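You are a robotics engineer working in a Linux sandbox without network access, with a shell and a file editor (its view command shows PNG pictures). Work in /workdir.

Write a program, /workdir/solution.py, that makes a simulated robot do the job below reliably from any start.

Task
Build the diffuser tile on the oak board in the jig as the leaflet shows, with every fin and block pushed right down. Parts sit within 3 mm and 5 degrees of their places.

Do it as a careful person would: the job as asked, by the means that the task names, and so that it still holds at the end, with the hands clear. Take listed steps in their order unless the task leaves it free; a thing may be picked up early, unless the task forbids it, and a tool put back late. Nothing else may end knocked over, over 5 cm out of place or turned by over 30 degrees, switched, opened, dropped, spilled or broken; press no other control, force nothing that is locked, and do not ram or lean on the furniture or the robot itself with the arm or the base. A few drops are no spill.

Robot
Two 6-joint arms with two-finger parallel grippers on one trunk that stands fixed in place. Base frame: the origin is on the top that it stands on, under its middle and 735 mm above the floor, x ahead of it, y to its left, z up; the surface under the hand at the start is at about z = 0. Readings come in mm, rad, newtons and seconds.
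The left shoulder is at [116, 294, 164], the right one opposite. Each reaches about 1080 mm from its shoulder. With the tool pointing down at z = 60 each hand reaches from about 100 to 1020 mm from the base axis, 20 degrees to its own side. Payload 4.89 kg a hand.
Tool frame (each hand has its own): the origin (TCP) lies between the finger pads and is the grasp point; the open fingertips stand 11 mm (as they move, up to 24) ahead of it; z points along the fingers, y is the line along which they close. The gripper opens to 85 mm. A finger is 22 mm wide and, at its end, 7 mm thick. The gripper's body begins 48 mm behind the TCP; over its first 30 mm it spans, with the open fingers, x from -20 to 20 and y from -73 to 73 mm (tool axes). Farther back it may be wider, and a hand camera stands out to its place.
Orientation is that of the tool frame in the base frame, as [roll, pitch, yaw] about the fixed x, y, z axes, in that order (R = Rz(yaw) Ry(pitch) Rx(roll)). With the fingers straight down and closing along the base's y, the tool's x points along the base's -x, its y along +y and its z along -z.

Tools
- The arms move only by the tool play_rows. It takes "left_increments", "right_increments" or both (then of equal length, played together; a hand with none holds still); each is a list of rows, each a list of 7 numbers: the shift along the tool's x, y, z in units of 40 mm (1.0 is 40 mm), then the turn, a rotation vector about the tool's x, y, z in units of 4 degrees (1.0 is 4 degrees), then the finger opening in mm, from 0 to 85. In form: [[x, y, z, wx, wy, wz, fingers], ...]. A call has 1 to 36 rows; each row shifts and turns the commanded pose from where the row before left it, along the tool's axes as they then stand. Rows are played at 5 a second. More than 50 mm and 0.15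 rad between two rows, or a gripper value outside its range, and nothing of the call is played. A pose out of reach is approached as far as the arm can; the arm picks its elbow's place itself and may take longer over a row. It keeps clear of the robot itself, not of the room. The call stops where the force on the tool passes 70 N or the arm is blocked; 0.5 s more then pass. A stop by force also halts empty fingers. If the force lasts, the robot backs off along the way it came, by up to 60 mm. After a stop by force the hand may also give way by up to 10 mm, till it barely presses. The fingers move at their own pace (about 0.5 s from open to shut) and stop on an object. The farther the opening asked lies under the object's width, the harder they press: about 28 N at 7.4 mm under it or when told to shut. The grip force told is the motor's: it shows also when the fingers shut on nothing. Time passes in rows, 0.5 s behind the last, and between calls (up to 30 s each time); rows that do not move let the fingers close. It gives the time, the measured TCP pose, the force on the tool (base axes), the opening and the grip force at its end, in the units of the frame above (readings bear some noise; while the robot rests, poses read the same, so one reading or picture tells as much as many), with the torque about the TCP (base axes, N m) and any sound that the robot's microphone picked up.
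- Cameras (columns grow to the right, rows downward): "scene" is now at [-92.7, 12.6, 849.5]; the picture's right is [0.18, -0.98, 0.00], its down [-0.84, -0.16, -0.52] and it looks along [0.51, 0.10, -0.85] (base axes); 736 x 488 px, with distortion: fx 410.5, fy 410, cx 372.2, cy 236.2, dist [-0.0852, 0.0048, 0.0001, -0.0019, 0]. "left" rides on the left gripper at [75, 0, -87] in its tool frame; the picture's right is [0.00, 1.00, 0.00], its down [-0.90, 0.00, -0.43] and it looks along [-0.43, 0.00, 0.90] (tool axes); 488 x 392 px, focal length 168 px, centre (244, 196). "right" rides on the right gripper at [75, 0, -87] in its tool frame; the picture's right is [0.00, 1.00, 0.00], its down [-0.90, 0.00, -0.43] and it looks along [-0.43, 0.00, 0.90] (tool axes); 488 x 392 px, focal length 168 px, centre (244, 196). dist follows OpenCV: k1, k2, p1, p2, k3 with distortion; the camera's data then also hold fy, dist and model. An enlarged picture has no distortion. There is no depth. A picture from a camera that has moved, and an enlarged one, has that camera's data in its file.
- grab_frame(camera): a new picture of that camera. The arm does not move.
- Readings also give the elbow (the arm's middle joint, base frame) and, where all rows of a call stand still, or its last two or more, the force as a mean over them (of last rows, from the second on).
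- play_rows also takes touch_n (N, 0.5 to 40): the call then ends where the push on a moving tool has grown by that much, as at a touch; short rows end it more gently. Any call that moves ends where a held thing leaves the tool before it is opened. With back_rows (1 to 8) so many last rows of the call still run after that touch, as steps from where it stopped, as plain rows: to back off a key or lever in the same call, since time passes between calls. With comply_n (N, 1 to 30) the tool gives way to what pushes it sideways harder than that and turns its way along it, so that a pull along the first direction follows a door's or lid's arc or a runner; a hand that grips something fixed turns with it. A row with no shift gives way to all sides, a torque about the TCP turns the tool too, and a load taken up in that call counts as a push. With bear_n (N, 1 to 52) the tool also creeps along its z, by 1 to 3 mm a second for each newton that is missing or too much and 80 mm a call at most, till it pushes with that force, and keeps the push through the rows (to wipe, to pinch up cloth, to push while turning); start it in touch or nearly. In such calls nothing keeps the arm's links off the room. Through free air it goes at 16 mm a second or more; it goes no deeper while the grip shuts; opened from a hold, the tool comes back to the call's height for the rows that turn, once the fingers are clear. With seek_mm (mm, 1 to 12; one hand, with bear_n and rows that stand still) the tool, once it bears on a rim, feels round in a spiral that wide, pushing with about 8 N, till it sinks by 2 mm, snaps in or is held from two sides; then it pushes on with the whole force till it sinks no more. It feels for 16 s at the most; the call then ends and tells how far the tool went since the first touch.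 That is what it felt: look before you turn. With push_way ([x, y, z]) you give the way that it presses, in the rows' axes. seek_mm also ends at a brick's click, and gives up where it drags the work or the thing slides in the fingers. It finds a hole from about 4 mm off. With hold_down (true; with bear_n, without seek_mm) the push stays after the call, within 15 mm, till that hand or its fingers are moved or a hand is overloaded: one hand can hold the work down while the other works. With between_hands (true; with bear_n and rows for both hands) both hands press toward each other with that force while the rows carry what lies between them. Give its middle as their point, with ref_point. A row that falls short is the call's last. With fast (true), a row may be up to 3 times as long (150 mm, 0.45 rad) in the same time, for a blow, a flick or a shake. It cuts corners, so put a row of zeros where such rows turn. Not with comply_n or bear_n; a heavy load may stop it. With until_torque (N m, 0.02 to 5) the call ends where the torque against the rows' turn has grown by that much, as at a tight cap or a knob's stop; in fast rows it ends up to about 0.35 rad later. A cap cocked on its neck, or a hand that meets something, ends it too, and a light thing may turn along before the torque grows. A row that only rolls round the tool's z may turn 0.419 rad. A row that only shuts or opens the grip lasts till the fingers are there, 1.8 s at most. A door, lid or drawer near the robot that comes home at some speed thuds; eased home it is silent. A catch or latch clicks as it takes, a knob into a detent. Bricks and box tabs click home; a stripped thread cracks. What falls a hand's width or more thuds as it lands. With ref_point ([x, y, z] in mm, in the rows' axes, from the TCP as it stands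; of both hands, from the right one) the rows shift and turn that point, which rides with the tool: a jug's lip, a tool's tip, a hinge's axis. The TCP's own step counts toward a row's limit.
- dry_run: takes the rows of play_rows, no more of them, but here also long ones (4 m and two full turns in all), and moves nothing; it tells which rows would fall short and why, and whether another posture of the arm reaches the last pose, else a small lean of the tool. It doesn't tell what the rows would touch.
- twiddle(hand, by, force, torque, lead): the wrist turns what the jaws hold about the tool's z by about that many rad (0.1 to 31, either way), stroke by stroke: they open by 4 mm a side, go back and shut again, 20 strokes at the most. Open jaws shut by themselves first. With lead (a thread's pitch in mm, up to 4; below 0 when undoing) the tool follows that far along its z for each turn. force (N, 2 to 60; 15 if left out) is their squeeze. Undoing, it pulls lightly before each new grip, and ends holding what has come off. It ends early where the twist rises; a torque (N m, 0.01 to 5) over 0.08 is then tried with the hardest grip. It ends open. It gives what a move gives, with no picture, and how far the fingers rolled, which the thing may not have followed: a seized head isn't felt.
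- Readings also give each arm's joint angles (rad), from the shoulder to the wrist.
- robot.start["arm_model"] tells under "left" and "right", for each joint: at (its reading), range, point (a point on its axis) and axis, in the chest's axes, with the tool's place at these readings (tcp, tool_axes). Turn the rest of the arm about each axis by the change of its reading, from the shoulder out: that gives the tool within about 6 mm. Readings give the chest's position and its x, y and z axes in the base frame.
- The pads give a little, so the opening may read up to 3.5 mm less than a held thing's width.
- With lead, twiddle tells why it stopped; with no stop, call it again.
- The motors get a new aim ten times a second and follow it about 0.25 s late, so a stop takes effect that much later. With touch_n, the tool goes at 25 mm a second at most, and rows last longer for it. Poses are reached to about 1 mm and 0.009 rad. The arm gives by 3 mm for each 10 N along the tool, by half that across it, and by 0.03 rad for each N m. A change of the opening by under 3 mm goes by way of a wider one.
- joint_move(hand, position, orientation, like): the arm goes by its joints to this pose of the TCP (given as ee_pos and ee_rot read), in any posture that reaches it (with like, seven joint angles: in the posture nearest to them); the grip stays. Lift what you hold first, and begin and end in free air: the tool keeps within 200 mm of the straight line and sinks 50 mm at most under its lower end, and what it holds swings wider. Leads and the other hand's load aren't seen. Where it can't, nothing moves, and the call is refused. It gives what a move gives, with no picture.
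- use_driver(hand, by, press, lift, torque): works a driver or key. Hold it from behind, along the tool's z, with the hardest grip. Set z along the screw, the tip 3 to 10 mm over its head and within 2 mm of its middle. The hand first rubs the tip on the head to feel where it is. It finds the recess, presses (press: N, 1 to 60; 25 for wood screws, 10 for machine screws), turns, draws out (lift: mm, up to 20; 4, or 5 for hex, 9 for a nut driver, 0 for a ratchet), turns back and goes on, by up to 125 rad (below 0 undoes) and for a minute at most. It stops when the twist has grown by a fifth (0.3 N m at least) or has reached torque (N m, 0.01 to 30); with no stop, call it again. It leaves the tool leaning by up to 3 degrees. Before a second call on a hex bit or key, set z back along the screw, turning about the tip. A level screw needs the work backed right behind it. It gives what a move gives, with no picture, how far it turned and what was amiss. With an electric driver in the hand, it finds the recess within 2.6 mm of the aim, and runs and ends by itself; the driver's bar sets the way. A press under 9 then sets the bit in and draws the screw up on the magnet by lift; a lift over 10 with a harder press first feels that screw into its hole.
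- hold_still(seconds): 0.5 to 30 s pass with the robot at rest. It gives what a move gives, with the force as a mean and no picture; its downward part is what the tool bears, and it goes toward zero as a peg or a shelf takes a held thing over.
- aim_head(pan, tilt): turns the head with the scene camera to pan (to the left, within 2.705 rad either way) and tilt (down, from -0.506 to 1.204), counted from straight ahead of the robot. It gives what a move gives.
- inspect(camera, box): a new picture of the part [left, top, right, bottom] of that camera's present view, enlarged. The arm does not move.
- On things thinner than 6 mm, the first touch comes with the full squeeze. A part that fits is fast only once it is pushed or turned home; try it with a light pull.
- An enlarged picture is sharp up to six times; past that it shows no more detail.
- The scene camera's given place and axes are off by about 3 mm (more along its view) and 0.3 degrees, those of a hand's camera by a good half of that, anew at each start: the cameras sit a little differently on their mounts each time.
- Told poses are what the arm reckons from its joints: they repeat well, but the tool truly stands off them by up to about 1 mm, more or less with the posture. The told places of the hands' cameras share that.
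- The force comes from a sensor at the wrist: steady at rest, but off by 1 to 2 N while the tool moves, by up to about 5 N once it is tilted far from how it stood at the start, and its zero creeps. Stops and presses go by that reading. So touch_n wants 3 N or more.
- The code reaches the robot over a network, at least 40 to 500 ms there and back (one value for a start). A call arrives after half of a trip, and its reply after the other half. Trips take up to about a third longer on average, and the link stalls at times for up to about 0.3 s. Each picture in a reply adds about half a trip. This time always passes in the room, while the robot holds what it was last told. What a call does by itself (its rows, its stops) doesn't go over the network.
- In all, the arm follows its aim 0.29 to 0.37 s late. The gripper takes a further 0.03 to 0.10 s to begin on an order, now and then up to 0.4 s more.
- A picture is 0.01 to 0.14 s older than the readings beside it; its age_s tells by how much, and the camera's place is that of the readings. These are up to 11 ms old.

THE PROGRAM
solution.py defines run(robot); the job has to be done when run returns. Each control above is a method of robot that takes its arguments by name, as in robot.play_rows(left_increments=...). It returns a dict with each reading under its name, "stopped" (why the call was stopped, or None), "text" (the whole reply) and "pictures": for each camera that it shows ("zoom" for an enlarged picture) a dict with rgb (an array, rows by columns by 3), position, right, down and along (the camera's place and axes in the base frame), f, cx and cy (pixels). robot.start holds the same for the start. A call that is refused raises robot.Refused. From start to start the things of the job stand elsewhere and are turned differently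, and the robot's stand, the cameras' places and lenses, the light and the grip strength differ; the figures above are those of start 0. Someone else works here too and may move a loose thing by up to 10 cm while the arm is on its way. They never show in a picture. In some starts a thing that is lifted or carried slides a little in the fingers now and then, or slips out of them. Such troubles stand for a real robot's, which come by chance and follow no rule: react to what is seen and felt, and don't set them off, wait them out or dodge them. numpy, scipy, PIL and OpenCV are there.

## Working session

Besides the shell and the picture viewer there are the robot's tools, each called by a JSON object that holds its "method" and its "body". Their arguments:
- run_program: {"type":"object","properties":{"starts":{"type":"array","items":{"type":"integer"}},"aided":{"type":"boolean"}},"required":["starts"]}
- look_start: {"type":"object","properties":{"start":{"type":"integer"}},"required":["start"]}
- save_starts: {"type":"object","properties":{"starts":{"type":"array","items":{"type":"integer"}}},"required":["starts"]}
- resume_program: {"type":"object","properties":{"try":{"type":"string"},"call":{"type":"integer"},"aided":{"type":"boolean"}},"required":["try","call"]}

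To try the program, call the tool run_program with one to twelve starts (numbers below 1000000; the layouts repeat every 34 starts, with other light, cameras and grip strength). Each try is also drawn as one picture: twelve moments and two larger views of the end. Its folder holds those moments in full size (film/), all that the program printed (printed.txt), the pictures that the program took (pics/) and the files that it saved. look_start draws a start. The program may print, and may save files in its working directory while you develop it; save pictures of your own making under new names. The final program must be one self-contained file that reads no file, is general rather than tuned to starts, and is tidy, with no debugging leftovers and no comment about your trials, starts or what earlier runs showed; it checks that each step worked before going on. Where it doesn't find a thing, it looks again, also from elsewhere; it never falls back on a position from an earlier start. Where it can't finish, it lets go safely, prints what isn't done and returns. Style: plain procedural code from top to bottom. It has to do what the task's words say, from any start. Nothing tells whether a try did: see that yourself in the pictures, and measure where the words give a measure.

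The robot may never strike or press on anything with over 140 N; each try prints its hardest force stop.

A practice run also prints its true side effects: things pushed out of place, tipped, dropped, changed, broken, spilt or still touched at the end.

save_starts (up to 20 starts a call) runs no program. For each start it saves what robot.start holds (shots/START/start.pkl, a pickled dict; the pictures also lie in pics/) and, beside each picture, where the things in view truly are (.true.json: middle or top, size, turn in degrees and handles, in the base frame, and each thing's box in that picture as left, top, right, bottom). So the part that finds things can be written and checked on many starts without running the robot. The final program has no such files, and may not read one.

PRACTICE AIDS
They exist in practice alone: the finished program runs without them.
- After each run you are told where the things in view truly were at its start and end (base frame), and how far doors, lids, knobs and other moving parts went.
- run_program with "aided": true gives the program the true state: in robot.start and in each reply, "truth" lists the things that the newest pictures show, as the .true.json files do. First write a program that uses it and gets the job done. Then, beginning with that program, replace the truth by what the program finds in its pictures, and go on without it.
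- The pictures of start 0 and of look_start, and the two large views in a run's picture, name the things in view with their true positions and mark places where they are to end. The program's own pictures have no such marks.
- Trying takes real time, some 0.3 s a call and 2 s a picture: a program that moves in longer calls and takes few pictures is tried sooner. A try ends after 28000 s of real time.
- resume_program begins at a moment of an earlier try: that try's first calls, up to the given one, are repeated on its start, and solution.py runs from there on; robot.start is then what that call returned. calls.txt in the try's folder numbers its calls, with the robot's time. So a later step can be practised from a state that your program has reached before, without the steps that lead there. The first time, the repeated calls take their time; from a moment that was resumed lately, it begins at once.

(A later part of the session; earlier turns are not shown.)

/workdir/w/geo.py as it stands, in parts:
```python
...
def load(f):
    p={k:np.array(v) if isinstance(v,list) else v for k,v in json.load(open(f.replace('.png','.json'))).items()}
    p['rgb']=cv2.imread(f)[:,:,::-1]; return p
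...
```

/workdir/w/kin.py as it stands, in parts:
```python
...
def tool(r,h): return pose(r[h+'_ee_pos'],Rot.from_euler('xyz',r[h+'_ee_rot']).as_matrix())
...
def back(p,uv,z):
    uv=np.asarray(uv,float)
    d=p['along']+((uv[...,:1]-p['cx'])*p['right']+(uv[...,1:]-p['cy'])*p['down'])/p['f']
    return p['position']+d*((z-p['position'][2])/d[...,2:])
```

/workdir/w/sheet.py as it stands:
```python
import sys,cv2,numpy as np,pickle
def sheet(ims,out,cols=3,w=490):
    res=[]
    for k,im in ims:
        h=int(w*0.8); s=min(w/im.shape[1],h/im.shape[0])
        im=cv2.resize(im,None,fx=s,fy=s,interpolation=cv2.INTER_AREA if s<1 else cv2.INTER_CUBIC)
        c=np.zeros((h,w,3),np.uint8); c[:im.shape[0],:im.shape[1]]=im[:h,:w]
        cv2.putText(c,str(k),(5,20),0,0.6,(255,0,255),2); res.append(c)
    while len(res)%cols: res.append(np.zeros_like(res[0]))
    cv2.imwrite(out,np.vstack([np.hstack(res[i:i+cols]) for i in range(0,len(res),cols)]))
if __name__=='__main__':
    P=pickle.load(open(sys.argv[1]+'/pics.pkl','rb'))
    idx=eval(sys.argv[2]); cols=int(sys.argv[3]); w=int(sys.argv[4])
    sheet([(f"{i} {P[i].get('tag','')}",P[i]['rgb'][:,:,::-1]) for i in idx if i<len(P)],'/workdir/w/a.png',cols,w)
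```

View /workdir/w/a.png

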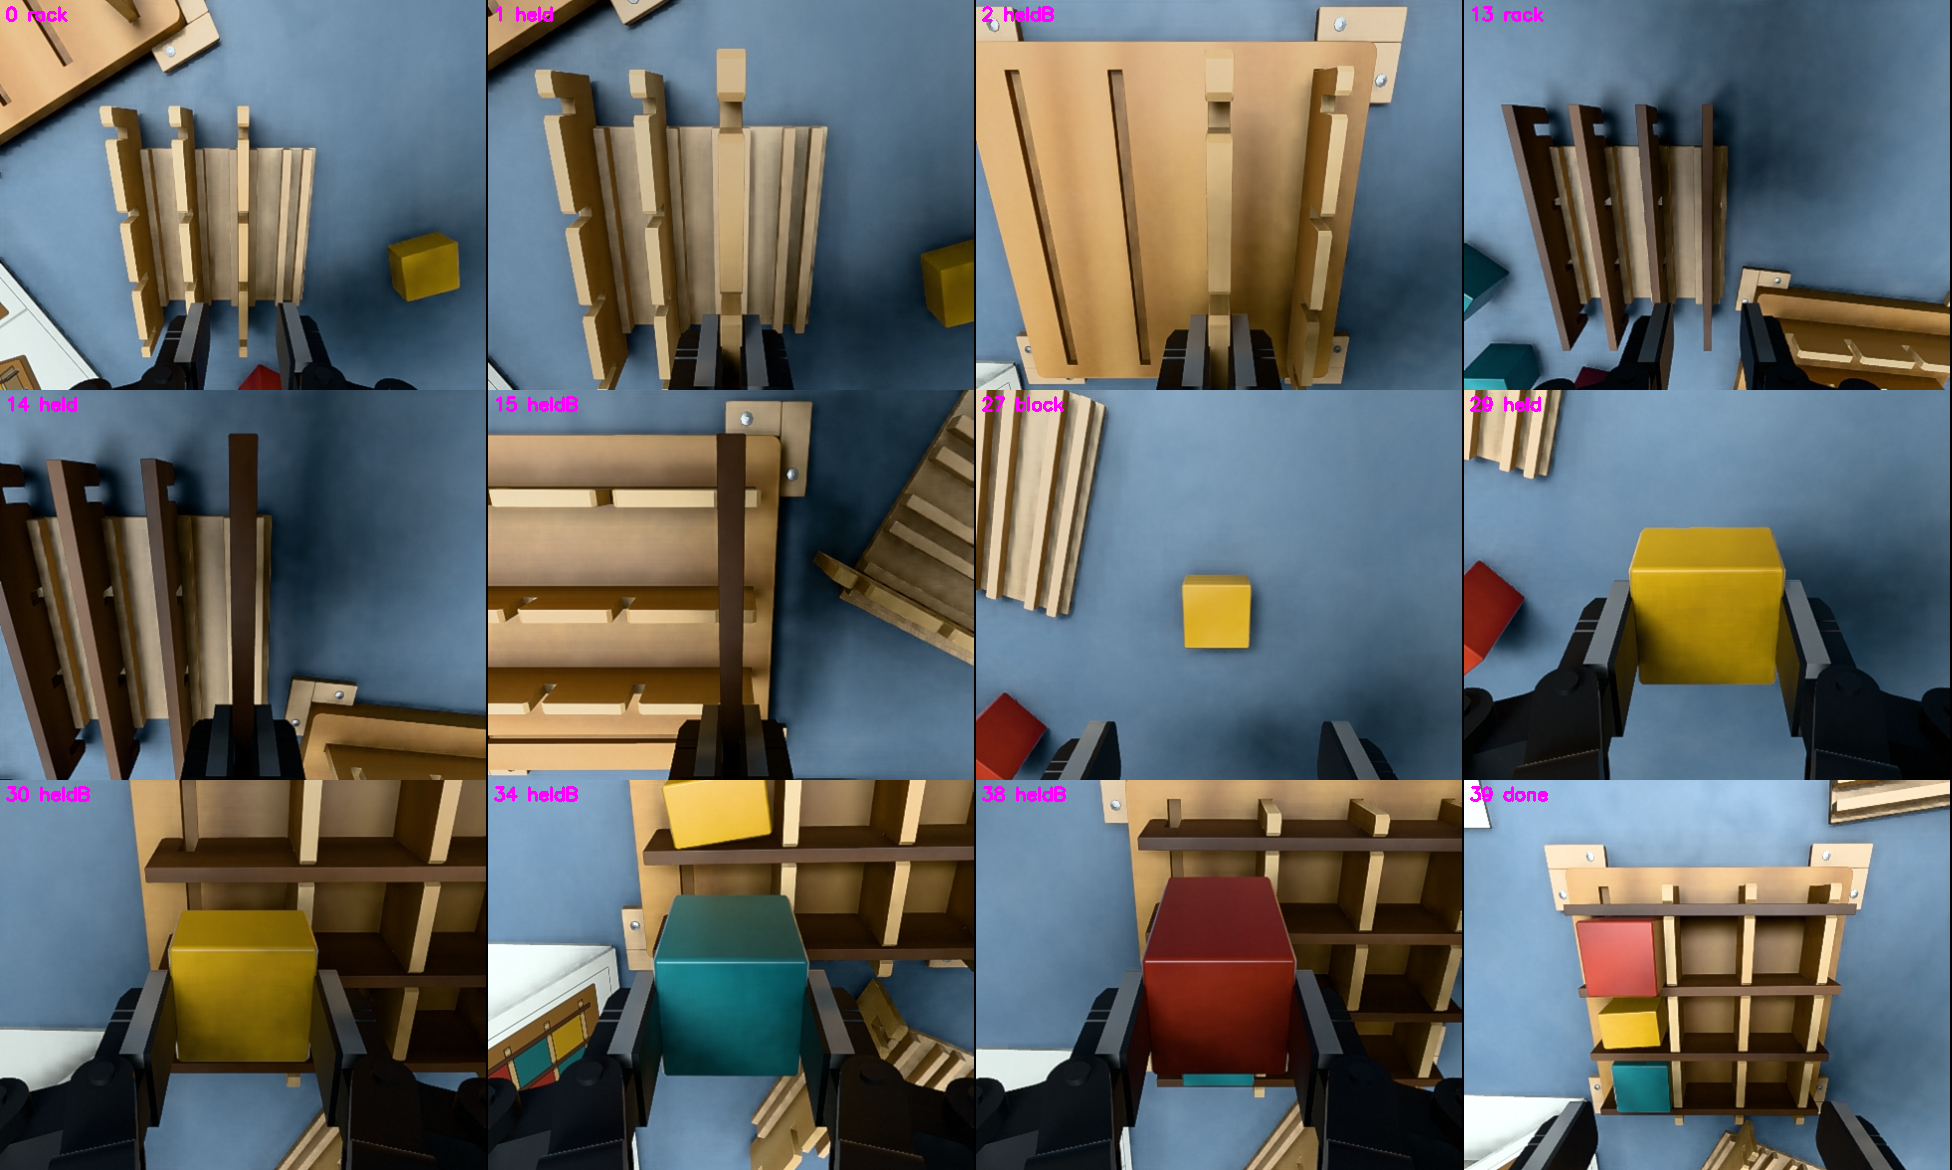

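```bash
cd /workdir && python3 - <<'E'
import pickle,numpy as np
np.set_printoptions(precision=2,suppress=True,linewidth=200)
for s in range(0,34,3):
    d=pickle.load(open(f'shots/{s}/start.pkl','rb'))
    print(s,d['chest position'],np.round(d['left_ee_pos']),np.round(d['left_ee_rot'],2),np.round(d['right_ee_pos']),np.round(d['right_ee_rot'],2),np.round(d['left_joint angles'],2)[[0,6]],np.round(d['right_joint angles'],2)[[0,6]],d['pictures']['left']['f'],d['pictures']['right']['f'],d['pictures']['left']['rgb'].shape)
print(d.keys()); print({k:v for k,v in d['pictures']['left'].items() if k!='rgb'}); print(d['arm_model']['left'])
E
```

```text
0 [-0.1, -0.0, 164.1] [607. 517. 262.] [-3.14  0.   -3.14] [560. -42. 258.] [3.14 0.   3.14] [-0.42 -0.42] [0.43 0.43] 167.7 167.7 (392, 488, 3)
3 [-0.2, 0.1, 163.9] [506. 243. 305.] [-3.14  0.    3.14] [ 579. -169.  330.] [-3.14 -0.   -3.14] [0.09 0.09] [0.22 0.21] 167.7 167.7 (392, 488, 3)
6 [0.1, 0.1, 164.0] [549. 432. 317.] [-3.14  0.   -3.14] [ 548. -118.  332.] [3.14 0.   3.14] [-0.3 -0.3] [0.32 0.32] 167.7 167.7 (392, 488, 3)
9 [0.0, -0.2, 164.0] [592. 290. 322.] [ 3.14  0.   -3.14] [ 560. -200.  338.] [-3.14  0.    3.14] [-0.01 -0.01] [0.17 0.17] 167.7 167.7 (392, 488, 3)
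12 [0.0, -0.0, 164.0] [600. 402. 239.] [-3.14 -0.   -3.14] [556. -72. 338.] [3.14 0.   3.14] [-0.22 -0.22] [0.39 0.39] 167.7 167.7 (392, 488, 3)
15 [0.0, -0.1, 164.0] [601. 505. 312.] [-3.14  0.    3.14] [468. -79. 342.] [3.14 0.   3.14] [-0.4 -0.4] [0.44 0.44] 167.7 167.7 (392, 488, 3)
18 [-0.2, -0.0, 163.9] [597. 495. 313.] [-3.14  0.    3.14] [ 548. -120.  276.] [3.14 0.   3.14] [-0.39 -0.39] [0.32 0.32] 167.7 167.7 (392, 488, 3)
21 [0.1, -0.2, 163.9] [334. 772. 340.] [3.14 0.   3.14] [561. -22. 308.] [ 3.14  0.   -3.14] [-1.22 -1.22] [0.46 0.46] 167.7 167.7 (392, 488, 3)
24 [0.2, -0.1, 164.0] [640. 376. 261.] [ 3.14  0.   -3.14] [553. -94. 269.] [3.14 0.   3.14] [-0.16 -0.16] [0.35 0.35] 167.7 167.7 (392, 488, 3)
27 [0.1, -0.1, 164.0] [494. 362. 344.] [3.14 0.   3.14] [ 615. -104.  264.] [ 3.14  0.   -3.14] [-0.18 -0.18] [0.3 0.3] 167.7 167.7 (392, 488, 3)
30 [-0.1, -0.2, 164.0] [569. 477. 326.] [-3.14  0.    3.14] [560. -27. 319.] [ 3.14  0.   -3.14] [-0.38 -0.38] [0.45 0.45] 167.7 167.7 (392, 488, 3)
33 [-0.0, 0.1, 163.9] [466. 384. 307.] [-3.14  0.   -3.14] [552. -98. 337.] [-3.14  0.    3.14] [-0.25 -0.25] [0.35 0.35] 167.7 167.7 (392, 488, 3)
dict_keys(['stopped', 'text', 'time', 'left_ee_pos', 'left_ee_rot', 'left_ft_force', 'left_ft_torque', 'left_width', 'left_finger_force', 'left_joint angles', 'left_elbow', 'right_ee_pos', 'right_ee_rot', 'right_ft_force', 'right_ft_torque', 'right_width', 'right_finger_force', 'right_joint angles', 'right_elbow', 'chest position', 'chest axes', 'head pan, tilt', 'pictures', 'arm_model'])
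{'position': array([390.9, 384.3, 394.2]), 'right': array([ 0.,  1., -0.]), 'down': array([0.9 , 0.  , 0.43]), 'along': array([ 0.43, -0.  , -0.9 ]), 'f': 167.7, 'cx': 244.0, 'cy': 196.0, 'age_s': 0.047}
{'at': [-0.24801, -0.25377, 0.0, 1.89211, 1.63991, 1.56905, -0.24836], 'range': [[-2.96706, 2.96706], [-1.65806, 1.95477], [0.0, 0.0], [0.03491, 2.86234], [-1.15192, 4.76475], [-2.96706, 2.96706], [-3.05433, 3.05433]], 'point': [[60.0, 420.0, 0.0], [93.9, 286.2, 0.0], [93.9, 286.2, 0.0], [-41.7, 387.0, 411.4], [337.4, 483.0, 385.0], [368.6, 359.9, 385.0], [465.7, 384.3, 285.1]], 'axis': [[0.0, 0.0, -1.0], [-0.2455, 0.9694, 0.0], [0.0, 0.0, 0.0], [-0.2455, 0.9694, 0.0], [0.2455, -0.9694, 0.0], [0.9694, 0.2455, 0.0015], [-0.0019, 0.0012, 1.0]], 'slides': [False, False, False, False, False, False, False], 'tcp': [466.0, 384.2, 143.1], 'tool_axes': [[-1.0, 0.0004, -0.0019], [0.0004, 1.0, -0.0012], [0.0019, -0.0012, -1.0]]}
```

```bash
cd /workdir && cat > src/00_head.py <<'E'
"""Builds the diffuser tile: birch fins, walnut fins, then the blocks row by row from the back.

Lengths are in mm and angles in rad. A pose is a 4 x 4 matrix, in the base frame unless it is said otherwise.
The board's own x runs along its grooves to the right, and its y to the back, as the leaflet shows it.
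"""
import itertools
from types import SimpleNamespace as Record

import cv2
import numpy as np
from scipy.optimize import least_squares
from scipy.spatial.transform import Rotation

ROWS = {"back": ("teal", "yellow", "red"), "middle": ("yellow", "red", "teal"), "front": ("red", "teal", "yellow")}
SIZE = {"birch": (167, 6, 46), "walnut": (167, 6, 40), "yellow": (40, 40, 26), "teal": (40, 40, 46), "red": (40, 40, 64)}
FINS, BLOCKS = ("birch", "walnut"), ("yellow", "teal", "red")
PITCH, BOARD_TOP, LATTICE_TOP, GROOVE_DEPTH = 47, 18, 58, 6
RACK_PITCH, RACK_FLOOR = 36, 6


class Setback(Exception):
    """A step did not work."""


# ---------------------------------------------------------------- geometry

DOWN = np.diag([-1.0, 1.0, -1.0, 1.0])


def shift(x, y, z):
    pose = np.eye(4)
    pose[:3, 3] = x, y, z
    return pose


def turn(x, y, z):
    pose = np.eye(4)
    pose[:3, :3] = Rotation.from_rotvec([x, y, z]).as_matrix()
    return pose


def spot(x, y, z, yaw):
    return shift(x, y, z) @ turn(0, 0, yaw)


def inverse(pose):
    return np.linalg.inv(pose)


def carry(pose, points):
    return points @ pose[:3, :3].T + pose[:3, 3]


def twist(pose):
    return Rotation.from_matrix(pose[:3, :3]).as_rotvec()


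def yaw_of(pose):
    return np.arctan2(pose[1, 0], pose[0, 0])


def distance(a, b):
    return np.linalg.norm(a[:2, 3] - b[:2, 3])


def between(a, b, share):
    step = inverse(a) @ b
    return a @ shift(*share * step[:3, 3]) @ turn(*share * twist(step))


def grid(*axes):
    return np.stack(np.meshgrid(*axes, indexing="ij"), -1).reshape(-1, len(axes)).astype(float)


def box(length, width, height):
    """The corners of a box whose origin is the middle of its underside."""
    return grid([-length / 2, length / 2], [-width / 2, width / 2], [0, height])


E
cat > src/10_arm.py <<'E'
# ---------------------------------------------------------------- the arms and the room they need
# A posture is (heading, reach, height, pitch, lean, roll): the wrist's place in the arm's plane and its three angles.

SIDE = {"left": 1, "right": -1}
OTHER = {"left": "right", "right": "left"}
UPPER_ARM, FOREARM, WRIST_LINK, WRIST_OFFSET, HAND = 425, 392, 100, 134, 242
ROOM_BEHIND, AMPLE = -230, 50
LEAFLET = np.array([[x, y, z] for x in (-210, 210) for y, z in ((-97, 0), (54, 265), (97, 0))], float)
WAYS = np.vstack([np.delete(grid(*[(-1, 0, 1)] * 3), 13, 0), grid((-1, 0, 1), [-0.87], [0.495]), [[0, 0.987, 0.16]]])
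WAYS /= np.linalg.norm(WAYS, axis=1, keepdims=True)
POST = np.vstack([grid([0], [0], (10, 35), [52]), grid([0], [0], [70], [32]),
                  grid(np.linspace(-115, 56, 12), (-16, 16), [100], [19]),
                  np.linspace((-10, 0, 125, 27), (-145, 0, 720, 27), 24), [(-135, 0, 780, 70), (-100, 0, 850, 75)]])


def shoulder(hand):
    return np.array([60.0, 420.0 * SIDE[hand], 164.0])


def fingertip(opening):
    """How far the fingertips stand ahead of the TCP."""
    return np.interp(opening, (0, 28, 40, 60, 85), (24, 23.7, 22.5, 19, 11))


def posture_of(hand, tool):
    x, y, z = tool[:3, 3] - HAND * tool[:3, 2] - shoulder(hand)
    reach = np.sqrt(max(x * x + y * y - WRIST_OFFSET ** 2, 1))
    heading = (np.arctan2(y, x) + SIDE[hand] * np.arctan2(WRIST_OFFSET, reach) + np.pi) % (2 * np.pi) - np.pi
    angles = Rotation.from_matrix((turn(0, 0, -heading) @ tool @ DOWN)[:3, :3]).as_euler("YXZ")
    return np.array([heading, reach, z, *angles])


def skeleton(hand, postures):
    """For many postures: points along the arm, the tool's poses, and whether the joints allow them."""
    heading, reach, height, pitch, lean, roll = postures.T
    out, rise = reach - WRIST_LINK * np.cos(pitch), height + WRIST_LINK * np.sin(pitch)
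    elbow = np.arccos(np.clip((out ** 2 + rise ** 2 - UPPER_ARM ** 2 - FOREARM ** 2) / (2 * UPPER_ARM * FOREARM), -1, 1))
    lift = np.arctan2(out, rise) - np.arctan2(FOREARM * np.sin(elbow), UPPER_ARM + FOREARM * np.cos(elbow))
    joints = np.stack([heading, lift, elbow, lift + elbow - pitch, lean, roll], 1)
    allowed = ((joints > (-2.9, -1.6, 0.1, -1.1, -1.1, -3.03)) & (joints < (2.9, 1.9, 2.8, 4.7, 1.1, 3.03))).all(1)
    plane = Rotation.from_rotvec(np.outer(heading, (0, 0, 1)))
    knee = UPPER_ARM * np.sin(lift), UPPER_ARM * np.cos(lift)
    stations = [(0, 0, 0), (0, 0, 142), (*knee, 138), (*knee, 7), (out, rise, 7), (out, rise, WRIST_OFFSET),
                (reach, height, WRIST_OFFSET)]
    points = [shoulder(hand) + plane.apply(np.stack(np.broadcast_arrays(d, -SIDE[hand] * n, z, heading)[:3], 1))
              for d, z, n in stations]
    tools = np.tile(np.eye(4), (len(postures), 1, 1))
    tools[:, :3, :3] = (plane * Rotation.from_euler("YXZ", postures[:, 3:])).as_matrix() @ DOWN[:3, :3]
    tools[:, :3, 3] = points[-1] + HAND * tools[:, :3, 2]
    return points, tools, allowed


def hand_balls(opening, load):
    """Balls (x, y, z, radius) in the tool's frame that fill the hand and what it holds."""
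    tip, side = fingertip(opening), opening / 2
    balls = [grid((-7, 0, 7), (-side - 4, side + 4), (tip - 4, tip - 12), [5]),
             grid((-6, 6), (-side - 5, side + 5), (tip - 22, tip - 32), [7]),
             grid([0], (-side - 12, side + 12), [tip - 52], [18]), grid([0], (-50, 50), [-66], [24]),
             grid([0], [0], (-88, -125, -165, -205), [42]), [(80, 0, -98, 30)]]
    if load:
        length, width, height = SIZE[load.part.kind]
        points = grid(np.linspace(-length / 2, length / 2, 7), (-width / 2, width / 2), (0, height))
        balls.append(np.c_[carry(load.pose, points), np.full(len(points), 2)])
    return np.vstack(balls)


def arm_balls(hand, postures, opening, load=None):
    """Centres and radii of balls that fill the arm; the first TRUNK_BALLS are its shoulder and upper arm."""
    points, tools, allowed = skeleton(hand, postures)
    links = ((2, 64), (8, 54), (3, 60), (8, 44), (3, 48), (2, 48))
    centres = [a + (b - a) * (k + 1) / count for a, b, (count, _) in zip(points, points[1:], links) for k in range(count)]
    radii = [radius for count, radius in links for _ in range(count)]
    held = hand_balls(opening, load)
    carried = np.einsum("nij,mj->nmi", tools[:, :3, :3], held[:, :3]) + tools[:, None, :3, 3]
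    return np.concatenate([np.stack(centres, 1), carried], 1), np.r_[radii, held[:, 3]], allowed


TRUNK_BALLS, LINK_BALLS = 10, 26


def pedestal(hand):
    return grid(*shoulder(hand)[:2, None], (20, 65, 115, 164), [72])


def standing_balls(job, hand):
    centres, radii, _ = arm_balls(hand, posture_of(hand, job.aim[hand])[None], job.opening[hand])
    return np.c_[centres[0], radii]


def ball_gaps(centres, radii, others, other_radii):
    apart = np.linalg.norm(centres[:, :, None] - others[..., None, :, :], axis=-1)
    return (apart - radii[:, None] - other_radii).min((1, 2))


def clearance(job, hand, postures, opening, load=None, skip=None, alone=False):
    """The least gap around the arm in each posture, up to AMPLE; with alone, the other arm is left out."""
    centres, radii, allowed = arm_balls(hand, postures, opening, load)
    gaps = np.minimum(np.minimum(centres[..., 2], centres[..., 0] - ROOM_BEHIND) - radii, AMPLE)
    all_radii = np.broadcast_to(radii, gaps.shape)
    for thing in job.fixtures + job.parts:
        if thing is not skip and not (load and thing is load.part):
            local = carry(inverse(thing.pose), centres)
            near = (np.abs(local) < np.abs(thing.corners).max(0) + radii[:, None] + AMPLE).all(-1)
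            outside = (local[near] @ WAYS.T - (thing.corners @ WAYS.T).max(0)).max(1)
            gaps[near] = np.minimum(gaps[near], outside - all_radii[near])
    robot = [POST, pedestal(OTHER[hand])] + ([] if alone else [standing_balls(job, OTHER[hand]) + (0, 0, 0, 15)])
    robot, own = np.vstack(robot), pedestal(hand)
    hand_part = centres[:, LINK_BALLS - 2:], radii[LINK_BALLS - 2:]
    gaps = np.min([gaps.min(1), ball_gaps(centres, radii, robot[:, :3], robot[:, 3]),
                   ball_gaps(*hand_part, own[:, :3], own[:, 3] + 10),
                   ball_gaps(*hand_part, centres[:, :TRUNK_BALLS], radii[:TRUNK_BALLS] + 10)], 0)
    return np.where(allowed, gaps, -AMPLE)


def room_for(job, hand, tools, opening, **options):
    """The least gap over these poses of the tool, once the other arm has made way."""
    return clearance(job, hand, np.array([posture_of(hand, tool) for tool in tools]), opening, alone=True, **options).min()


E
cat > src/20_motion.py <<'E'
# ---------------------------------------------------------------- moving

def tool_pose(reading, hand):
    pose = shift(*reading[hand + "_ee_pos"])
    pose[:3, :3] = Rotation.from_euler("xyz", reading[hand + "_ee_rot"]).as_matrix()
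    return pose


def play(job, hand, tools, **options):
    """Plays the poses as rows. Returns whether a touch ended them; any other stop is a setback."""
    for first in range(0, len(tools), 36):
        batch = [job.aim[hand], *tools[first:first + 36]]
        steps = [inverse(a) @ b for a, b in zip(batch, batch[1:])]
        rows = [np.r_[step[:3, 3] / 40, np.degrees(twist(step)) / 4, job.opening[hand]].tolist() for step in steps]
        job.reading = job.robot.play_rows(**{hand + "_increments": rows}, **options)
        reached, stopped = tool_pose(job.reading, hand), job.reading["stopped"]
        astray = np.linalg.norm(reached[:3, 3] - batch[-1][:3, 3]) > 12
        job.aim[hand] = reached if stopped or astray else batch[-1]
        if stopped and "touch" in stopped:
            return True
        if stopped:
            raise Setback(stopped)
    return False


def straight(job, hand, goal, stride=30, **options):
    step = inverse(job.aim[hand]) @ goal
    count = int(max(np.linalg.norm(step[:3, 3]) / stride, np.linalg.norm(twist(step)) / 0.12)) + 1
    return play(job, hand, [between(job.aim[hand], goal, (k + 1) / count) for k in range(count)], **options)


def set_fingers(job, hand, opening):
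    if opening != job.opening[hand]:
        job.opening[hand] = opening
        play(job, hand, [job.aim[hand]] * 3)


def settle(job, hand, goal):
    """Goes the last short way to a pose in free air, and corrects the aim by what the arm reports."""
    for _ in range(3):
        straight(job, hand, goal)
        reached = tool_pose(job.reading, hand)
        job.aim[hand] = between(goal, reached, 0.7)
        if np.abs(reached - goal)[:3, 3].max() < 0.8 and np.linalg.norm(twist(inverse(goal) @ reached)) < 0.012:
            return


def leg(a, b, stride):
    """Postures from a to b, so close that no part of the hand goes much over stride from one to the next."""
    swing, reach, height, pitch, lean, roll = b - a
    travel = np.linalg.norm([swing * (max(a[1], b[1]) + WRIST_OFFSET), reach, height]) + HAND * np.hypot(pitch, lean)
    count = int(max(travel, 320 * (abs(swing + roll) + np.hypot(pitch, lean))) / stride) + 1
    return a + (b - a) * np.arange(1, count + 1)[:, None] / count


def detours(start, goal):
    """Ways to try, as lists of stops: the direct one, over the top at growing heights, then others at random."""
    yield []
    for rise in (0, 30, 70, 130, 210, 300):
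        stops = np.array([start, goal])
        stops[:, 2] = max(start[2], goal[2]) + rise
        yield list(stops)
    chance = np.random.default_rng(0)
    for attempt in range(600):
        stops = np.array([start, start, goal, goal])
        stops[:, 2] += chance.uniform(0, 150, 4) * (chance.random(4) < 0.6)
        stops[1:3, 2] = max(start[2], goal[2]) + chance.uniform(0, 300)
        stops[1:3, 1] -= chance.uniform(0, 250, 2) * (stops[1:3, 1] - 350) / 500
        stops[1:3, 3:] += (stops[2:0:-1, 3:] - stops[1:3, 3:]) * chance.choice((0, 1), (2, 3), p=(0.7, 0.3))
        stops[1:3] += chance.normal(0, 1, (2, 6)) * (0.2, 60, 0, 0.1, 0.1, 0.3) * attempt / 300
        yield list(stops)


def route(job, hand, goal):
    """Poses that lead the hand to a posture without touching anything, or None."""
    def gaps(postures):
        return clearance(job, hand, postures, job.opening[hand], job.load[hand])

    start = posture_of(hand, job.aim[hand])
    ends = gaps(np.array([start, goal]))
    for stops in detours(start, goal) if ends[1] > 0 else ():
        stops = [start, *stops, goal]
        legs = [(a, b) for a, b in zip(stops, stops[1:]) if np.abs(b - a).max() > 1e-6]
        if not legs:
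            return []
        if gaps(np.array(stops)).min() < min(*ends, 10) - 1:
            continue
        fine = np.vstack([leg(a, b, 15) for a, b in legs])
        along = np.arange(len(fine))
        needed = np.minimum(np.minimum(ends[0] - 2 + along / 2, ends[1] - 2 + along[::-1] / 2), 10)
        if (gaps(fine) >= needed).all():
            return list(skeleton(hand, np.vstack([np.vstack([leg(a, b, 42), b]) for a, b in legs]))[1])
    return None


def make_way(job, hand, postures):
    """Stands the other arm upright, facing so that this one has room for these postures."""
    other = OTHER[hand]
    centres, radii, _ = arm_balls(hand, postures, 85)
    now = posture_of(other, job.aim[other])

    def gap(posture):
        balls, sizes, _ = arm_balls(other, posture[None], 85)
        return min(ball_gaps(centres, radii, balls[0], sizes).min(), 70)

    if now[2] > 650 and gap(now) >= 70:
        return
    stands = [np.array([now[0] + swing, reach, 716, 0, 0, 0]) for swing in np.arange(-12, 13) / 4 for reach in (170, 280)]
    for stand in sorted(stands, key=lambda s: 10 * abs(s[0] - now[0]) + s[1] / 100 - gap(s)):
        if clearance(job, other, leg(np.r_[now[0], stand[1:]], stand, 20), 85, alone=True).min() > 5:
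            tools = route(job, other, stand)
            if tools is not None:
                play(job, other, tools)
                return


def travel(job, hand, goal):
    """Takes the hand through free air to a pose."""
    tools = route(job, hand, posture_of(hand, goal))
    if tools is None:
        raise Setback("no free way")
    play(job, hand, tools)
    settle(job, hand, goal)


E
cat > src/30_vision.py <<'E'
# ---------------------------------------------------------------- seeing

MOUNT = np.array([[0, -0.9026, -0.4305, 75], [1, 0, 0, 0], [0, -0.4305, 0.9026, -86.6], [0, 0, 0, 1]])
UNSEEN, UNKNOWN, TABLE, CARD, WOOD = range(5)
SHADE = {"birch": WOOD, "walnut": WOOD, "yellow": 5, "teal": 6, "red": 7}
TABLE_TINT = np.array([0.66, 1.0, 1.36])


def project(view, points, mount=None):
    local = carry(inverse(view.tool @ (view.mount if mount is None else mount)), points)
    return local[..., :2] * (view.f / np.maximum(local[..., 2:], 1)) + view.centre


def table_tint(rgb):
    """The camera's colour cast, judged by the blue table; None where too little of it shows."""
    pixels = rgb.reshape(-1, 3) + 4.0
    blue = pixels[(pixels[:, 2] > 1.4 * pixels[:, 0]) & (pixels[:, 2] > 1.12 * pixels[:, 1]) & (pixels[:, 2] > 60)]
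    return np.median(blue / blue[:, 1:2], 0) / TABLE_TINT if len(blue) > 3000 else None


def shades(rgb, tint):
    smooth = cv2.GaussianBlur(((rgb + 4.0) / tint / 255).astype(np.float32), (0, 0), 0.7)
    hue, strength, light = cv2.split(cv2.cvtColor(smooth, cv2.COLOR_RGB2HSV))
    hue = (hue + 60) % 360 - 60
    rules = ((UNKNOWN, light < 0.07), (CARD, (strength < 0.2) & (light > 0.45)),
             (TABLE, (hue > 199) & (hue < 235) & (strength > 0.22)),
             (SHADE["teal"], (hue > 160) & (hue <= 199) & (strength > 0.24)),
             (SHADE["red"], (hue > -30) & (hue < 14) & (strength > 0.33)),
             (SHADE["yellow"], (hue > 38.5) & (hue < 60) & (strength > 0.55)),
             (WOOD, (hue > 0) & (hue < 50) & (strength > 0.18)))
    return np.select([rule for _, rule in rules], [shade for shade, _ in rules], UNKNOWN).astype(np.uint8)


def look(job, hand, window=None):
    """A picture from a hand's camera, with each pixel sorted by colour and the robot blanked out."""
    if window:
        picture = job.robot.inspect(camera=hand, box=list(window))["pictures"]["zoom"]
    else:
        picture = job.robot.grab_frame(camera=hand)["pictures"][hand]
    rgb = np.asarray(picture["rgb"])
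    tint = None if window else table_tint(rgb)
    if tint is not None:
        job.tints[hand].append(tint)
    view = Record(rgb=rgb, tool=tool_pose(job.reading, hand), mount=job.mount[hand], f=picture["f"],
                  centre=np.array([picture["cx"], picture["cy"]]) - 0.5,
                  shades=shades(rgb, np.median(job.tints[hand] or [np.ones(3)], 0)))
    rows, columns = np.indices(rgb.shape[:2])
    across, down = np.abs(columns - view.centre[0]) / view.f, (rows - view.centre[1]) / view.f
    view.shades[(down > 0.06) & ((across > (job.reading[hand + "_width"] / 2 - 2) / 135) | (down > 0.55))] = UNSEEN
    camera = view.tool @ view.mount
    for ball in np.vstack([standing_balls(job, hand)[:LINK_BALLS - 2], standing_balls(job, OTHER[hand]),
                           *map(pedestal, SIDE)]):
        if carry(inverse(camera), ball[:3])[2] > 1.5 * ball[3]:
            blank(view, ball[:3] + WAYS * ball[3] * 0.9)
    return view


def blank(view, corners):
    outline = cv2.convexHull(np.clip(project(view, corners), -9000, 9000).astype(np.int32))
    cv2.fillConvexPoly(view.shades, outline, UNSEEN)


def shades_at(views, points):
    found = []
    for view in views:
        pixel = np.clip(project(view, points) + 1.5, 0, np.array(view.shades.shape[::-1]) + 1).astype(int)
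        found.append(np.pad(view.shades, 1)[pixel[..., 1], pixel[..., 0]])
    return np.array(found)


def match(views, pattern, places):
    """How well a pattern fits at each (x, y, yaw): its inside has its colour, and some view sees the table around it."""
    def seen(points):
        cos, sin = np.cos(places[:, 2:]), np.sin(places[:, 2:])
        x, y, z = points.T
        return shades_at(views, np.stack(np.broadcast_arrays(places[:, :1] + cos * x - sin * y,
                                                             places[:, 1:2] + sin * x + cos * y, z), -1))

    inside, around = seen(pattern.inside), seen(pattern.around)
    filled = np.isin(inside, pattern.shades).sum(0) / np.maximum((inside != UNSEEN).sum(0), 1)
    hollow = (inside == TABLE).any(0)
    return np.mean(filled * ~hollow, 1) * (1 - np.mean(hollow, 1)) * np.mean((around == TABLE).any(0), 1)


def refine(views, pattern, place, stride):
    """Climbs from a rough (x, y, yaw) to the best fit nearby; returns it and its score."""
    steps = grid(*[np.arange(-2, 3)] * 3) * (1, 1, 1 / np.abs(pattern.around[:, :2]).max())
    while stride > 0.3:
        places = place + steps * stride
        scores = match(views, pattern, places)
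        place = places[scores >= scores.max() - 1e-3].mean(0) if stride < 2 else places[scores.argmax()]
        stride *= 0.6
    return place, scores.max()


def search(views, pattern, area, count=1):
    """The best separate fits of a pattern whose middle lies in area (x0, x1, y0, y1), as (score, pose)."""
    places = grid(np.arange(*area[:2], pattern.stride), np.arange(*area[2:], pattern.stride), [0])
    core = shades_at(views, places + pattern.inside.mean(0) * (0, 0, 1))
    promise = np.isin(core, pattern.shades).sum(0) / np.maximum((core != UNSEEN).sum(0), 1)
    places = places[np.argsort(-promise)[:min(pattern.tries, np.sum(promise > 0.25))]]
    turns = np.arange(0, pattern.symmetry, 1.5 * pattern.stride / np.abs(pattern.around[:, :2]).max())
    scores = np.array([match(views, pattern, places + (0, 0, yaw)) for yaw in turns]).reshape(len(turns), -1)
    places[:, 2], scores = turns[scores.argmax(0)], scores.max(0)
    fits = []
    while len(fits) < count and scores.any():
        rough = places[scores.argmax()]
        place, score = refine(views, pattern, rough, pattern.stride / 2)
        fits.append((score, spot(place[0], place[1], 0, place[2])))
        for centre in (rough, place):
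            scores[np.hypot(*(places - centre)[:, :2].T) < pattern.apart] = 0
    return sorted(fits, key=lambda fit: -fit[0])


def ring(length, width, height, count):
    """Points along the four sides of a rectangle."""
    along = np.linspace(-0.4, 0.4, count)
    return np.vstack([grid(along * length, (-width / 2, width / 2), [height]),
                      grid((-length / 2, length / 2), along * width, [height])])


def leaflet_pattern():
    def on_card(across, up, off):
        x, share = grid(across, up).T
        return np.c_[x, -97 + 151 * share - 0.87 * off, 265 * share + 0.495 * off]

    inside = np.vstack([ring(400, 175, 1, 5), on_card((-200, 200), np.linspace(0.1, 0.95, 6), 0),
                        on_card(np.linspace(-160, 160, 7), (0.05, 0.95), 0)])
    around = np.vstack([ring(445, 220, 0, 6), on_card((-222, 222), np.linspace(0.1, 0.95, 6), 0),
                        on_card(np.linspace(-190, 190, 7), (1.05, 1.2), 0)])
    return Record(inside=inside, around=around, shades=[CARD], stride=24, symmetry=2 * np.pi, tries=700, apart=200)


def board_pattern():
    return Record(inside=np.vstack([ring(182, 182, BOARD_TOP, 6), ring(90, 90, BOARD_TOP, 2)]),
                  around=np.vstack([ring(150, 204, BOARD_TOP, 6)[:12], ring(204, 150, BOARD_TOP, 6)[12:]]),
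                  shades=[WOOD, SHADE["yellow"]], stride=10, symmetry=np.pi / 2, tries=1200, apart=100)


def rack_pattern():
    lanes = (np.arange(4) - 1.5) * RACK_PITCH
    inside = np.vstack([grid((-78, -60, -40, 0, 40, 60, 78), lanes, [36]), grid((-45, 0, 45), (-36, 0, 36), [RACK_FLOOR])])
    around = np.vstack([grid((-75, 75), (-72, -36, 0, 36, 72), (25, 42)), grid((-92, 92), lanes, [36]),
                        grid((-45, -15, 15, 45), (-76, 76), [10])])
    return Record(inside=inside, around=around, shades=[WOOD, SHADE["yellow"], SHADE["red"]], stride=8, symmetry=np.pi,
                  tries=1200, apart=100)


def block_pattern(kind):
    height = SIZE[kind][2]
    inside = np.vstack([grid((-16, 0, 16), (-16, 0, 16), [height - 3]), grid((-16, 16), (-16, 16), (4, height / 2))])
    around = np.vstack([ring(50, 50, z, 3) for z in (2, height / 2, height)])
    return Record(inside=inside, around=around, shades=[SHADE[kind]], stride=6, symmetry=np.pi / 2, tries=900, apart=35)


E
cat > w/off.py <<'E'
import sys,pickle,glob,time
src=''.join(open(f).read() for f in sorted(glob.glob('/workdir/src/*.py')))
exec(compile(src,'src','exec'))
sys.path.insert(0,'/workdir/w')
from sheet import sheet
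np.set_printoptions(precision=1,suppress=True,linewidth=170)
COL=np.array([[0,0,0],[90,90,90],[160,90,40],[255,255,255],[60,130,190],[0,255,255],[160,200,0],[0,0,255],[255,0,255]],np.uint8)
class Fake:
    def grab_frame(s,camera): return {'pictures':{camera:s.p}}
    def inspect(s,camera,box): return {'pictures':{'zoom':s.p}}
def newjob():
    return Record(robot=Fake(),tints={h:[] for h in SIDE},mount={h:MOUNT for h in SIDE},opening={h:85 for h in SIDE},load={h:None for h in SIDE},fixtures=[],parts=[],aim={})
def view_of(job,p):
    job.robot.p=p; job.reading=p['r']; job.aim={h:tool_pose(p['r'],h) for h in SIDE}
    return look(job,p['hand'],None if p['f']<170 else (0,0,1,1))
def draw(im,v,pts,c):
    for u in project(v,pts): 
        if abs(u).max()<5000: cv2.circle(im,(int(u[0]*8),int(u[1]*8)),8,c,-1,cv2.LINE_AA,3)
def truths(P):
    T={}
    for p in P:
        for t in p.get('truth') or []: T[(t['name'],*np.round(np.array(t['centre'])/8))]=t
    return list(T.values())
E
cat > w/t3.py <<'E'
from off import *
ims=[]
for s in (34,37,38,43,55,59,61):
    P=[p for p in pickle.load(open(f'../runs/011_start{s}/pics.pkl','rb')) if p['hand']!='scene']
    job=newjob(); V=[view_of(job,p) for p in P]
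    print(s,[np.round(np.array(job.tints[h]),2).tolist() for h in SIDE])
    for k in (0,4,5): ims.append((s,np.hstack([V[k].rgb[:230,:,::-1],COL[V[k].shades[:230]]])))
cv2.imwrite('a.png',cv2.resize(np.vstack([np.hstack([im for _,im in ims[i:i+2]]) for i in range(0,21,3)]),None,fx=.9,fy=.9,interpolation=cv2.INTER_AREA))
E
cd w && python3 t3.py
```

```text
34 [[[1.23, 1.0, 0.88], [1.23, 1.0, 0.88], [1.23, 1.0, 0.88], [1.24, 1.0, 0.88]], [[1.19, 1.0, 0.9], [1.19, 1.0, 0.9], [1.19, 1.0, 0.9], [1.19, 1.0, 0.9]]]
37 [[[1.21, 1.0, 0.85], [1.21, 1.0, 0.85], [1.18, 1.0, 0.85], [1.21, 1.0, 0.85]], []]
38 [[[1.21, 1.0, 0.84], [1.2, 1.0, 0.84], [1.2, 1.0, 0.84]], [[1.21, 1.0, 0.84], [1.18, 1.0, 0.85], [1.2, 1.0, 0.84], [1.2, 1.0, 0.84]]]
43 [[[1.25, 1.0, 0.88], [1.24, 1.0, 0.88], [1.24, 1.0, 0.88], [1.24, 1.0, 0.88]], [[1.24, 1.0, 0.87], [1.24, 1.0, 0.87], [1.24, 1.0, 0.87], [1.23, 1.0, 0.88]]]
55 [[[1.22, 1.0, 0.86], [1.15, 1.0, 0.86], [1.2, 1.0, 0.86], [1.19, 1.0, 0.86]], [[1.21, 1.0, 0.87], [1.21, 1.0, 0.87], [1.21, 1.0, 0.87], [1.21, 1.0, 0.86]]]
59 [[], [[1.13, 1.0, 0.84], [1.16, 1.0, 0.84]]]
61 [[[1.14, 1.0, 0.86], [1.1, 1.0, 0.85]], []]
```

View /workdir/w/a.png

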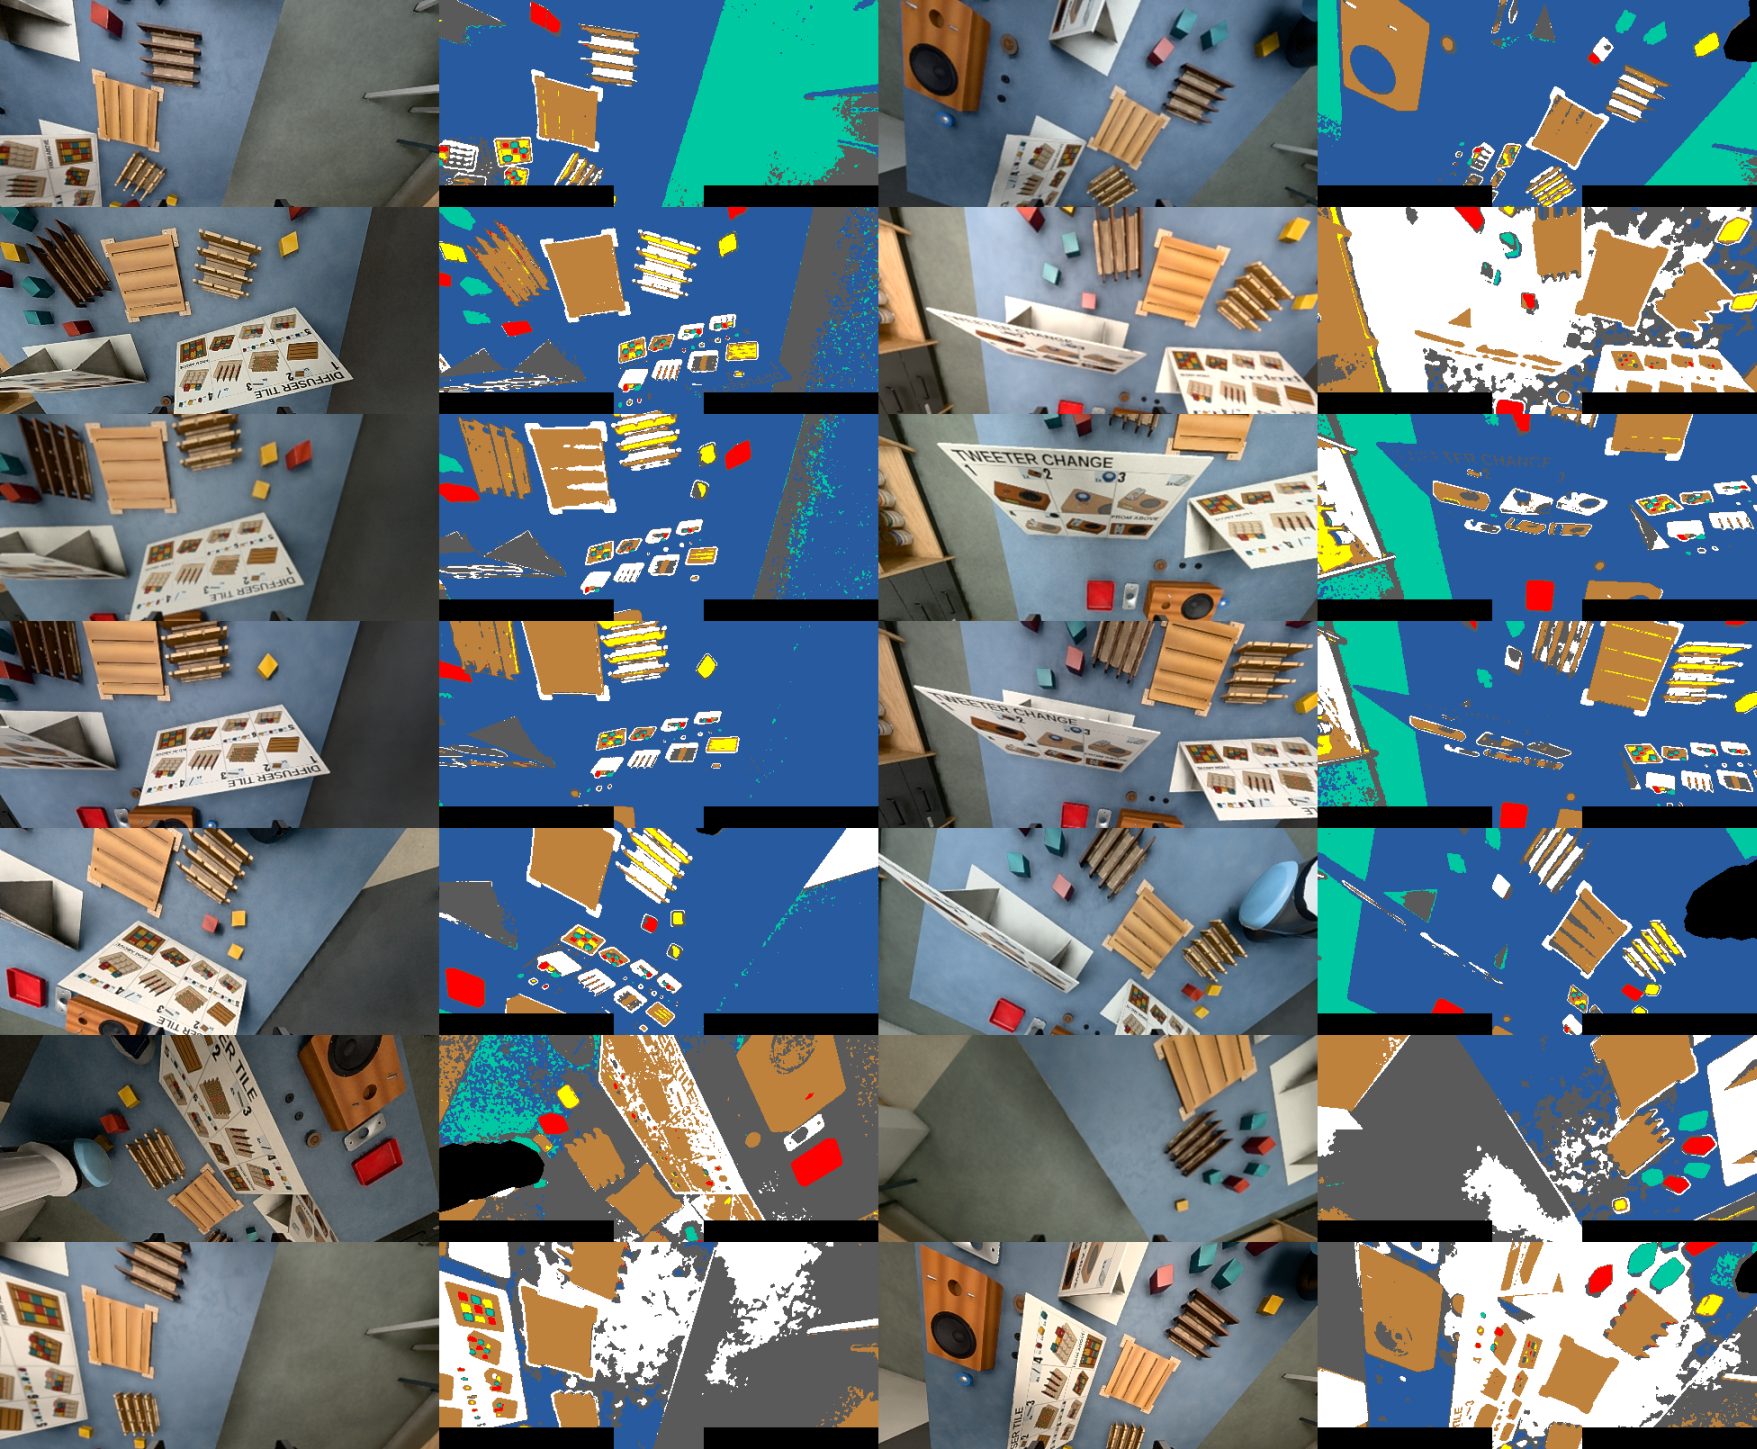

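```bash
cd /workdir/w && cat > t4.py <<'E'
from off import *
np.set_printoptions(precision=2)
H=[]
def white(ims):
    px=np.vstack([im[:205].reshape(-1,3) for im in ims]).astype(float)+1
    mx,mn=px.max(1),px.min(1)
    g=px[(mn>0.75*mx)&(mx<252)]
    g=g[g.min(1)>=np.percentile(g.min(1),93)]
    return np.median(g/g[:,1:2],0),np.median(g[:,1])
for s in (34,37,38,43,55,59,61):
    P=[p for p in pickle.load(open(f'../runs/011_start{s}/pics.pkl','rb')) if p['hand']!='scene']
    for h in SIDE:
        ims=[p['rgb'] for p in P if p['hand']==h]
        t,l=white(ims); print(s,h,t,l,[white([im])[0][[0,2]] for im in ims])
        px=np.vstack([cv2.GaussianBlur(im,(0,0),.7)[:205].reshape(-1,3) for im in ims])/t
        px=px[px.max(1)>25]
        a=np.log((px[:,0]+4)/(px[:,1]+4)); b=np.log((px[:,2]+4)/(px[:,1]+4))
        hh=np.histogram2d(-b,a,bins=(200,200),range=((-.6,1.4),(-1,1)))[0]
        im=cv2.applyColorMap(np.clip(np.log1p(hh)*30,0,255).astype(np.uint8),cv2.COLORMAP_JET); im[60,:]=255; im[:,100]=255
        H.append((f'{s}{h[0]}',im))
sheet(H,'a.png',5,380)
E
python3 t4.py
```

```text
34 left [1.05 1.   0.95] 202.0 [array([1.01, 0.96]), array([1.09, 0.88]), array([1.08, 0.89]), array([1.04, 0.96])]
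34 right [0.97 1.   1.  ] 232.0 [array([0.97, 1.  ]), array([0.97, 1.  ]), array([0.97, 1.  ]), array([0.99, 0.98])]
37 left [1.   1.   0.94] 240.0 [array([1.01, 0.94]), array([1.01, 0.94]), array([1.  , 0.95]), array([1.  , 0.94])]
37 right [1.07 1.   0.94] 215.0 [array([1.07, 0.93]), array([1.07, 0.93]), array([1.03, 0.97]), array([1.07, 0.93])]
38 left [1.01 1.   0.95] 217.0 [array([1.01, 0.94]), array([1.01, 0.94]), array([1.01, 0.95]), array([1.01, 0.95])]
38 right [1.   1.   0.94] 235.0 [array([1.  , 0.95]), array([1.01, 0.93]), array([1.01, 0.93]), array([1.  , 0.93])]
43 left [1.03 1.   0.97] 234.0 [array([1.03, 0.97]), array([1.03, 0.97]), array([1.03, 0.97]), array([1.03, 0.97])]
43 right [1.03 1.   0.96] 227.0 [array([1.03, 0.96]), array([1.03, 0.96]), array([1.03, 0.96]), array([1.03, 0.96])]
55 left [1.03 1.   0.95] 238.0 [array([1.04, 0.95]), array([1.02, 0.97]), array([1.03, 0.97]), array([1.03, 0.95])]
55 right [0.98 1.   0.98] 233.0 [array([0.98, 0.99]), array([0.98, 0.98]), array([0.97, 0.98]), array([0.98, 0.98])]
59 left [1.08 1.   0.88] 184.0 [array([1.08, 0.89]), array([1.09, 0.88]), array([1.09, 0.88]), array([1.08, 0.89])]
59 right [0.88 1.   1.08] 161.0 [array([1.01, 0.92]), array([0.88, 1.08]), array([0.87, 1.09]), array([0.87, 1.09])]
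61 left [1.06 1.   0.93] 201.0 [array([1.06, 0.93]), array([0.9, 1.1]), array([0.9, 1.1]), array([1.06, 0.93])]
61 right [1.08 1.   0.9 ] 218.0 [array([1.08, 0.9 ]), array([1.07, 0.9 ]), array([1.08, 0.9 ]), array([1.08, 0.9 ])]
```

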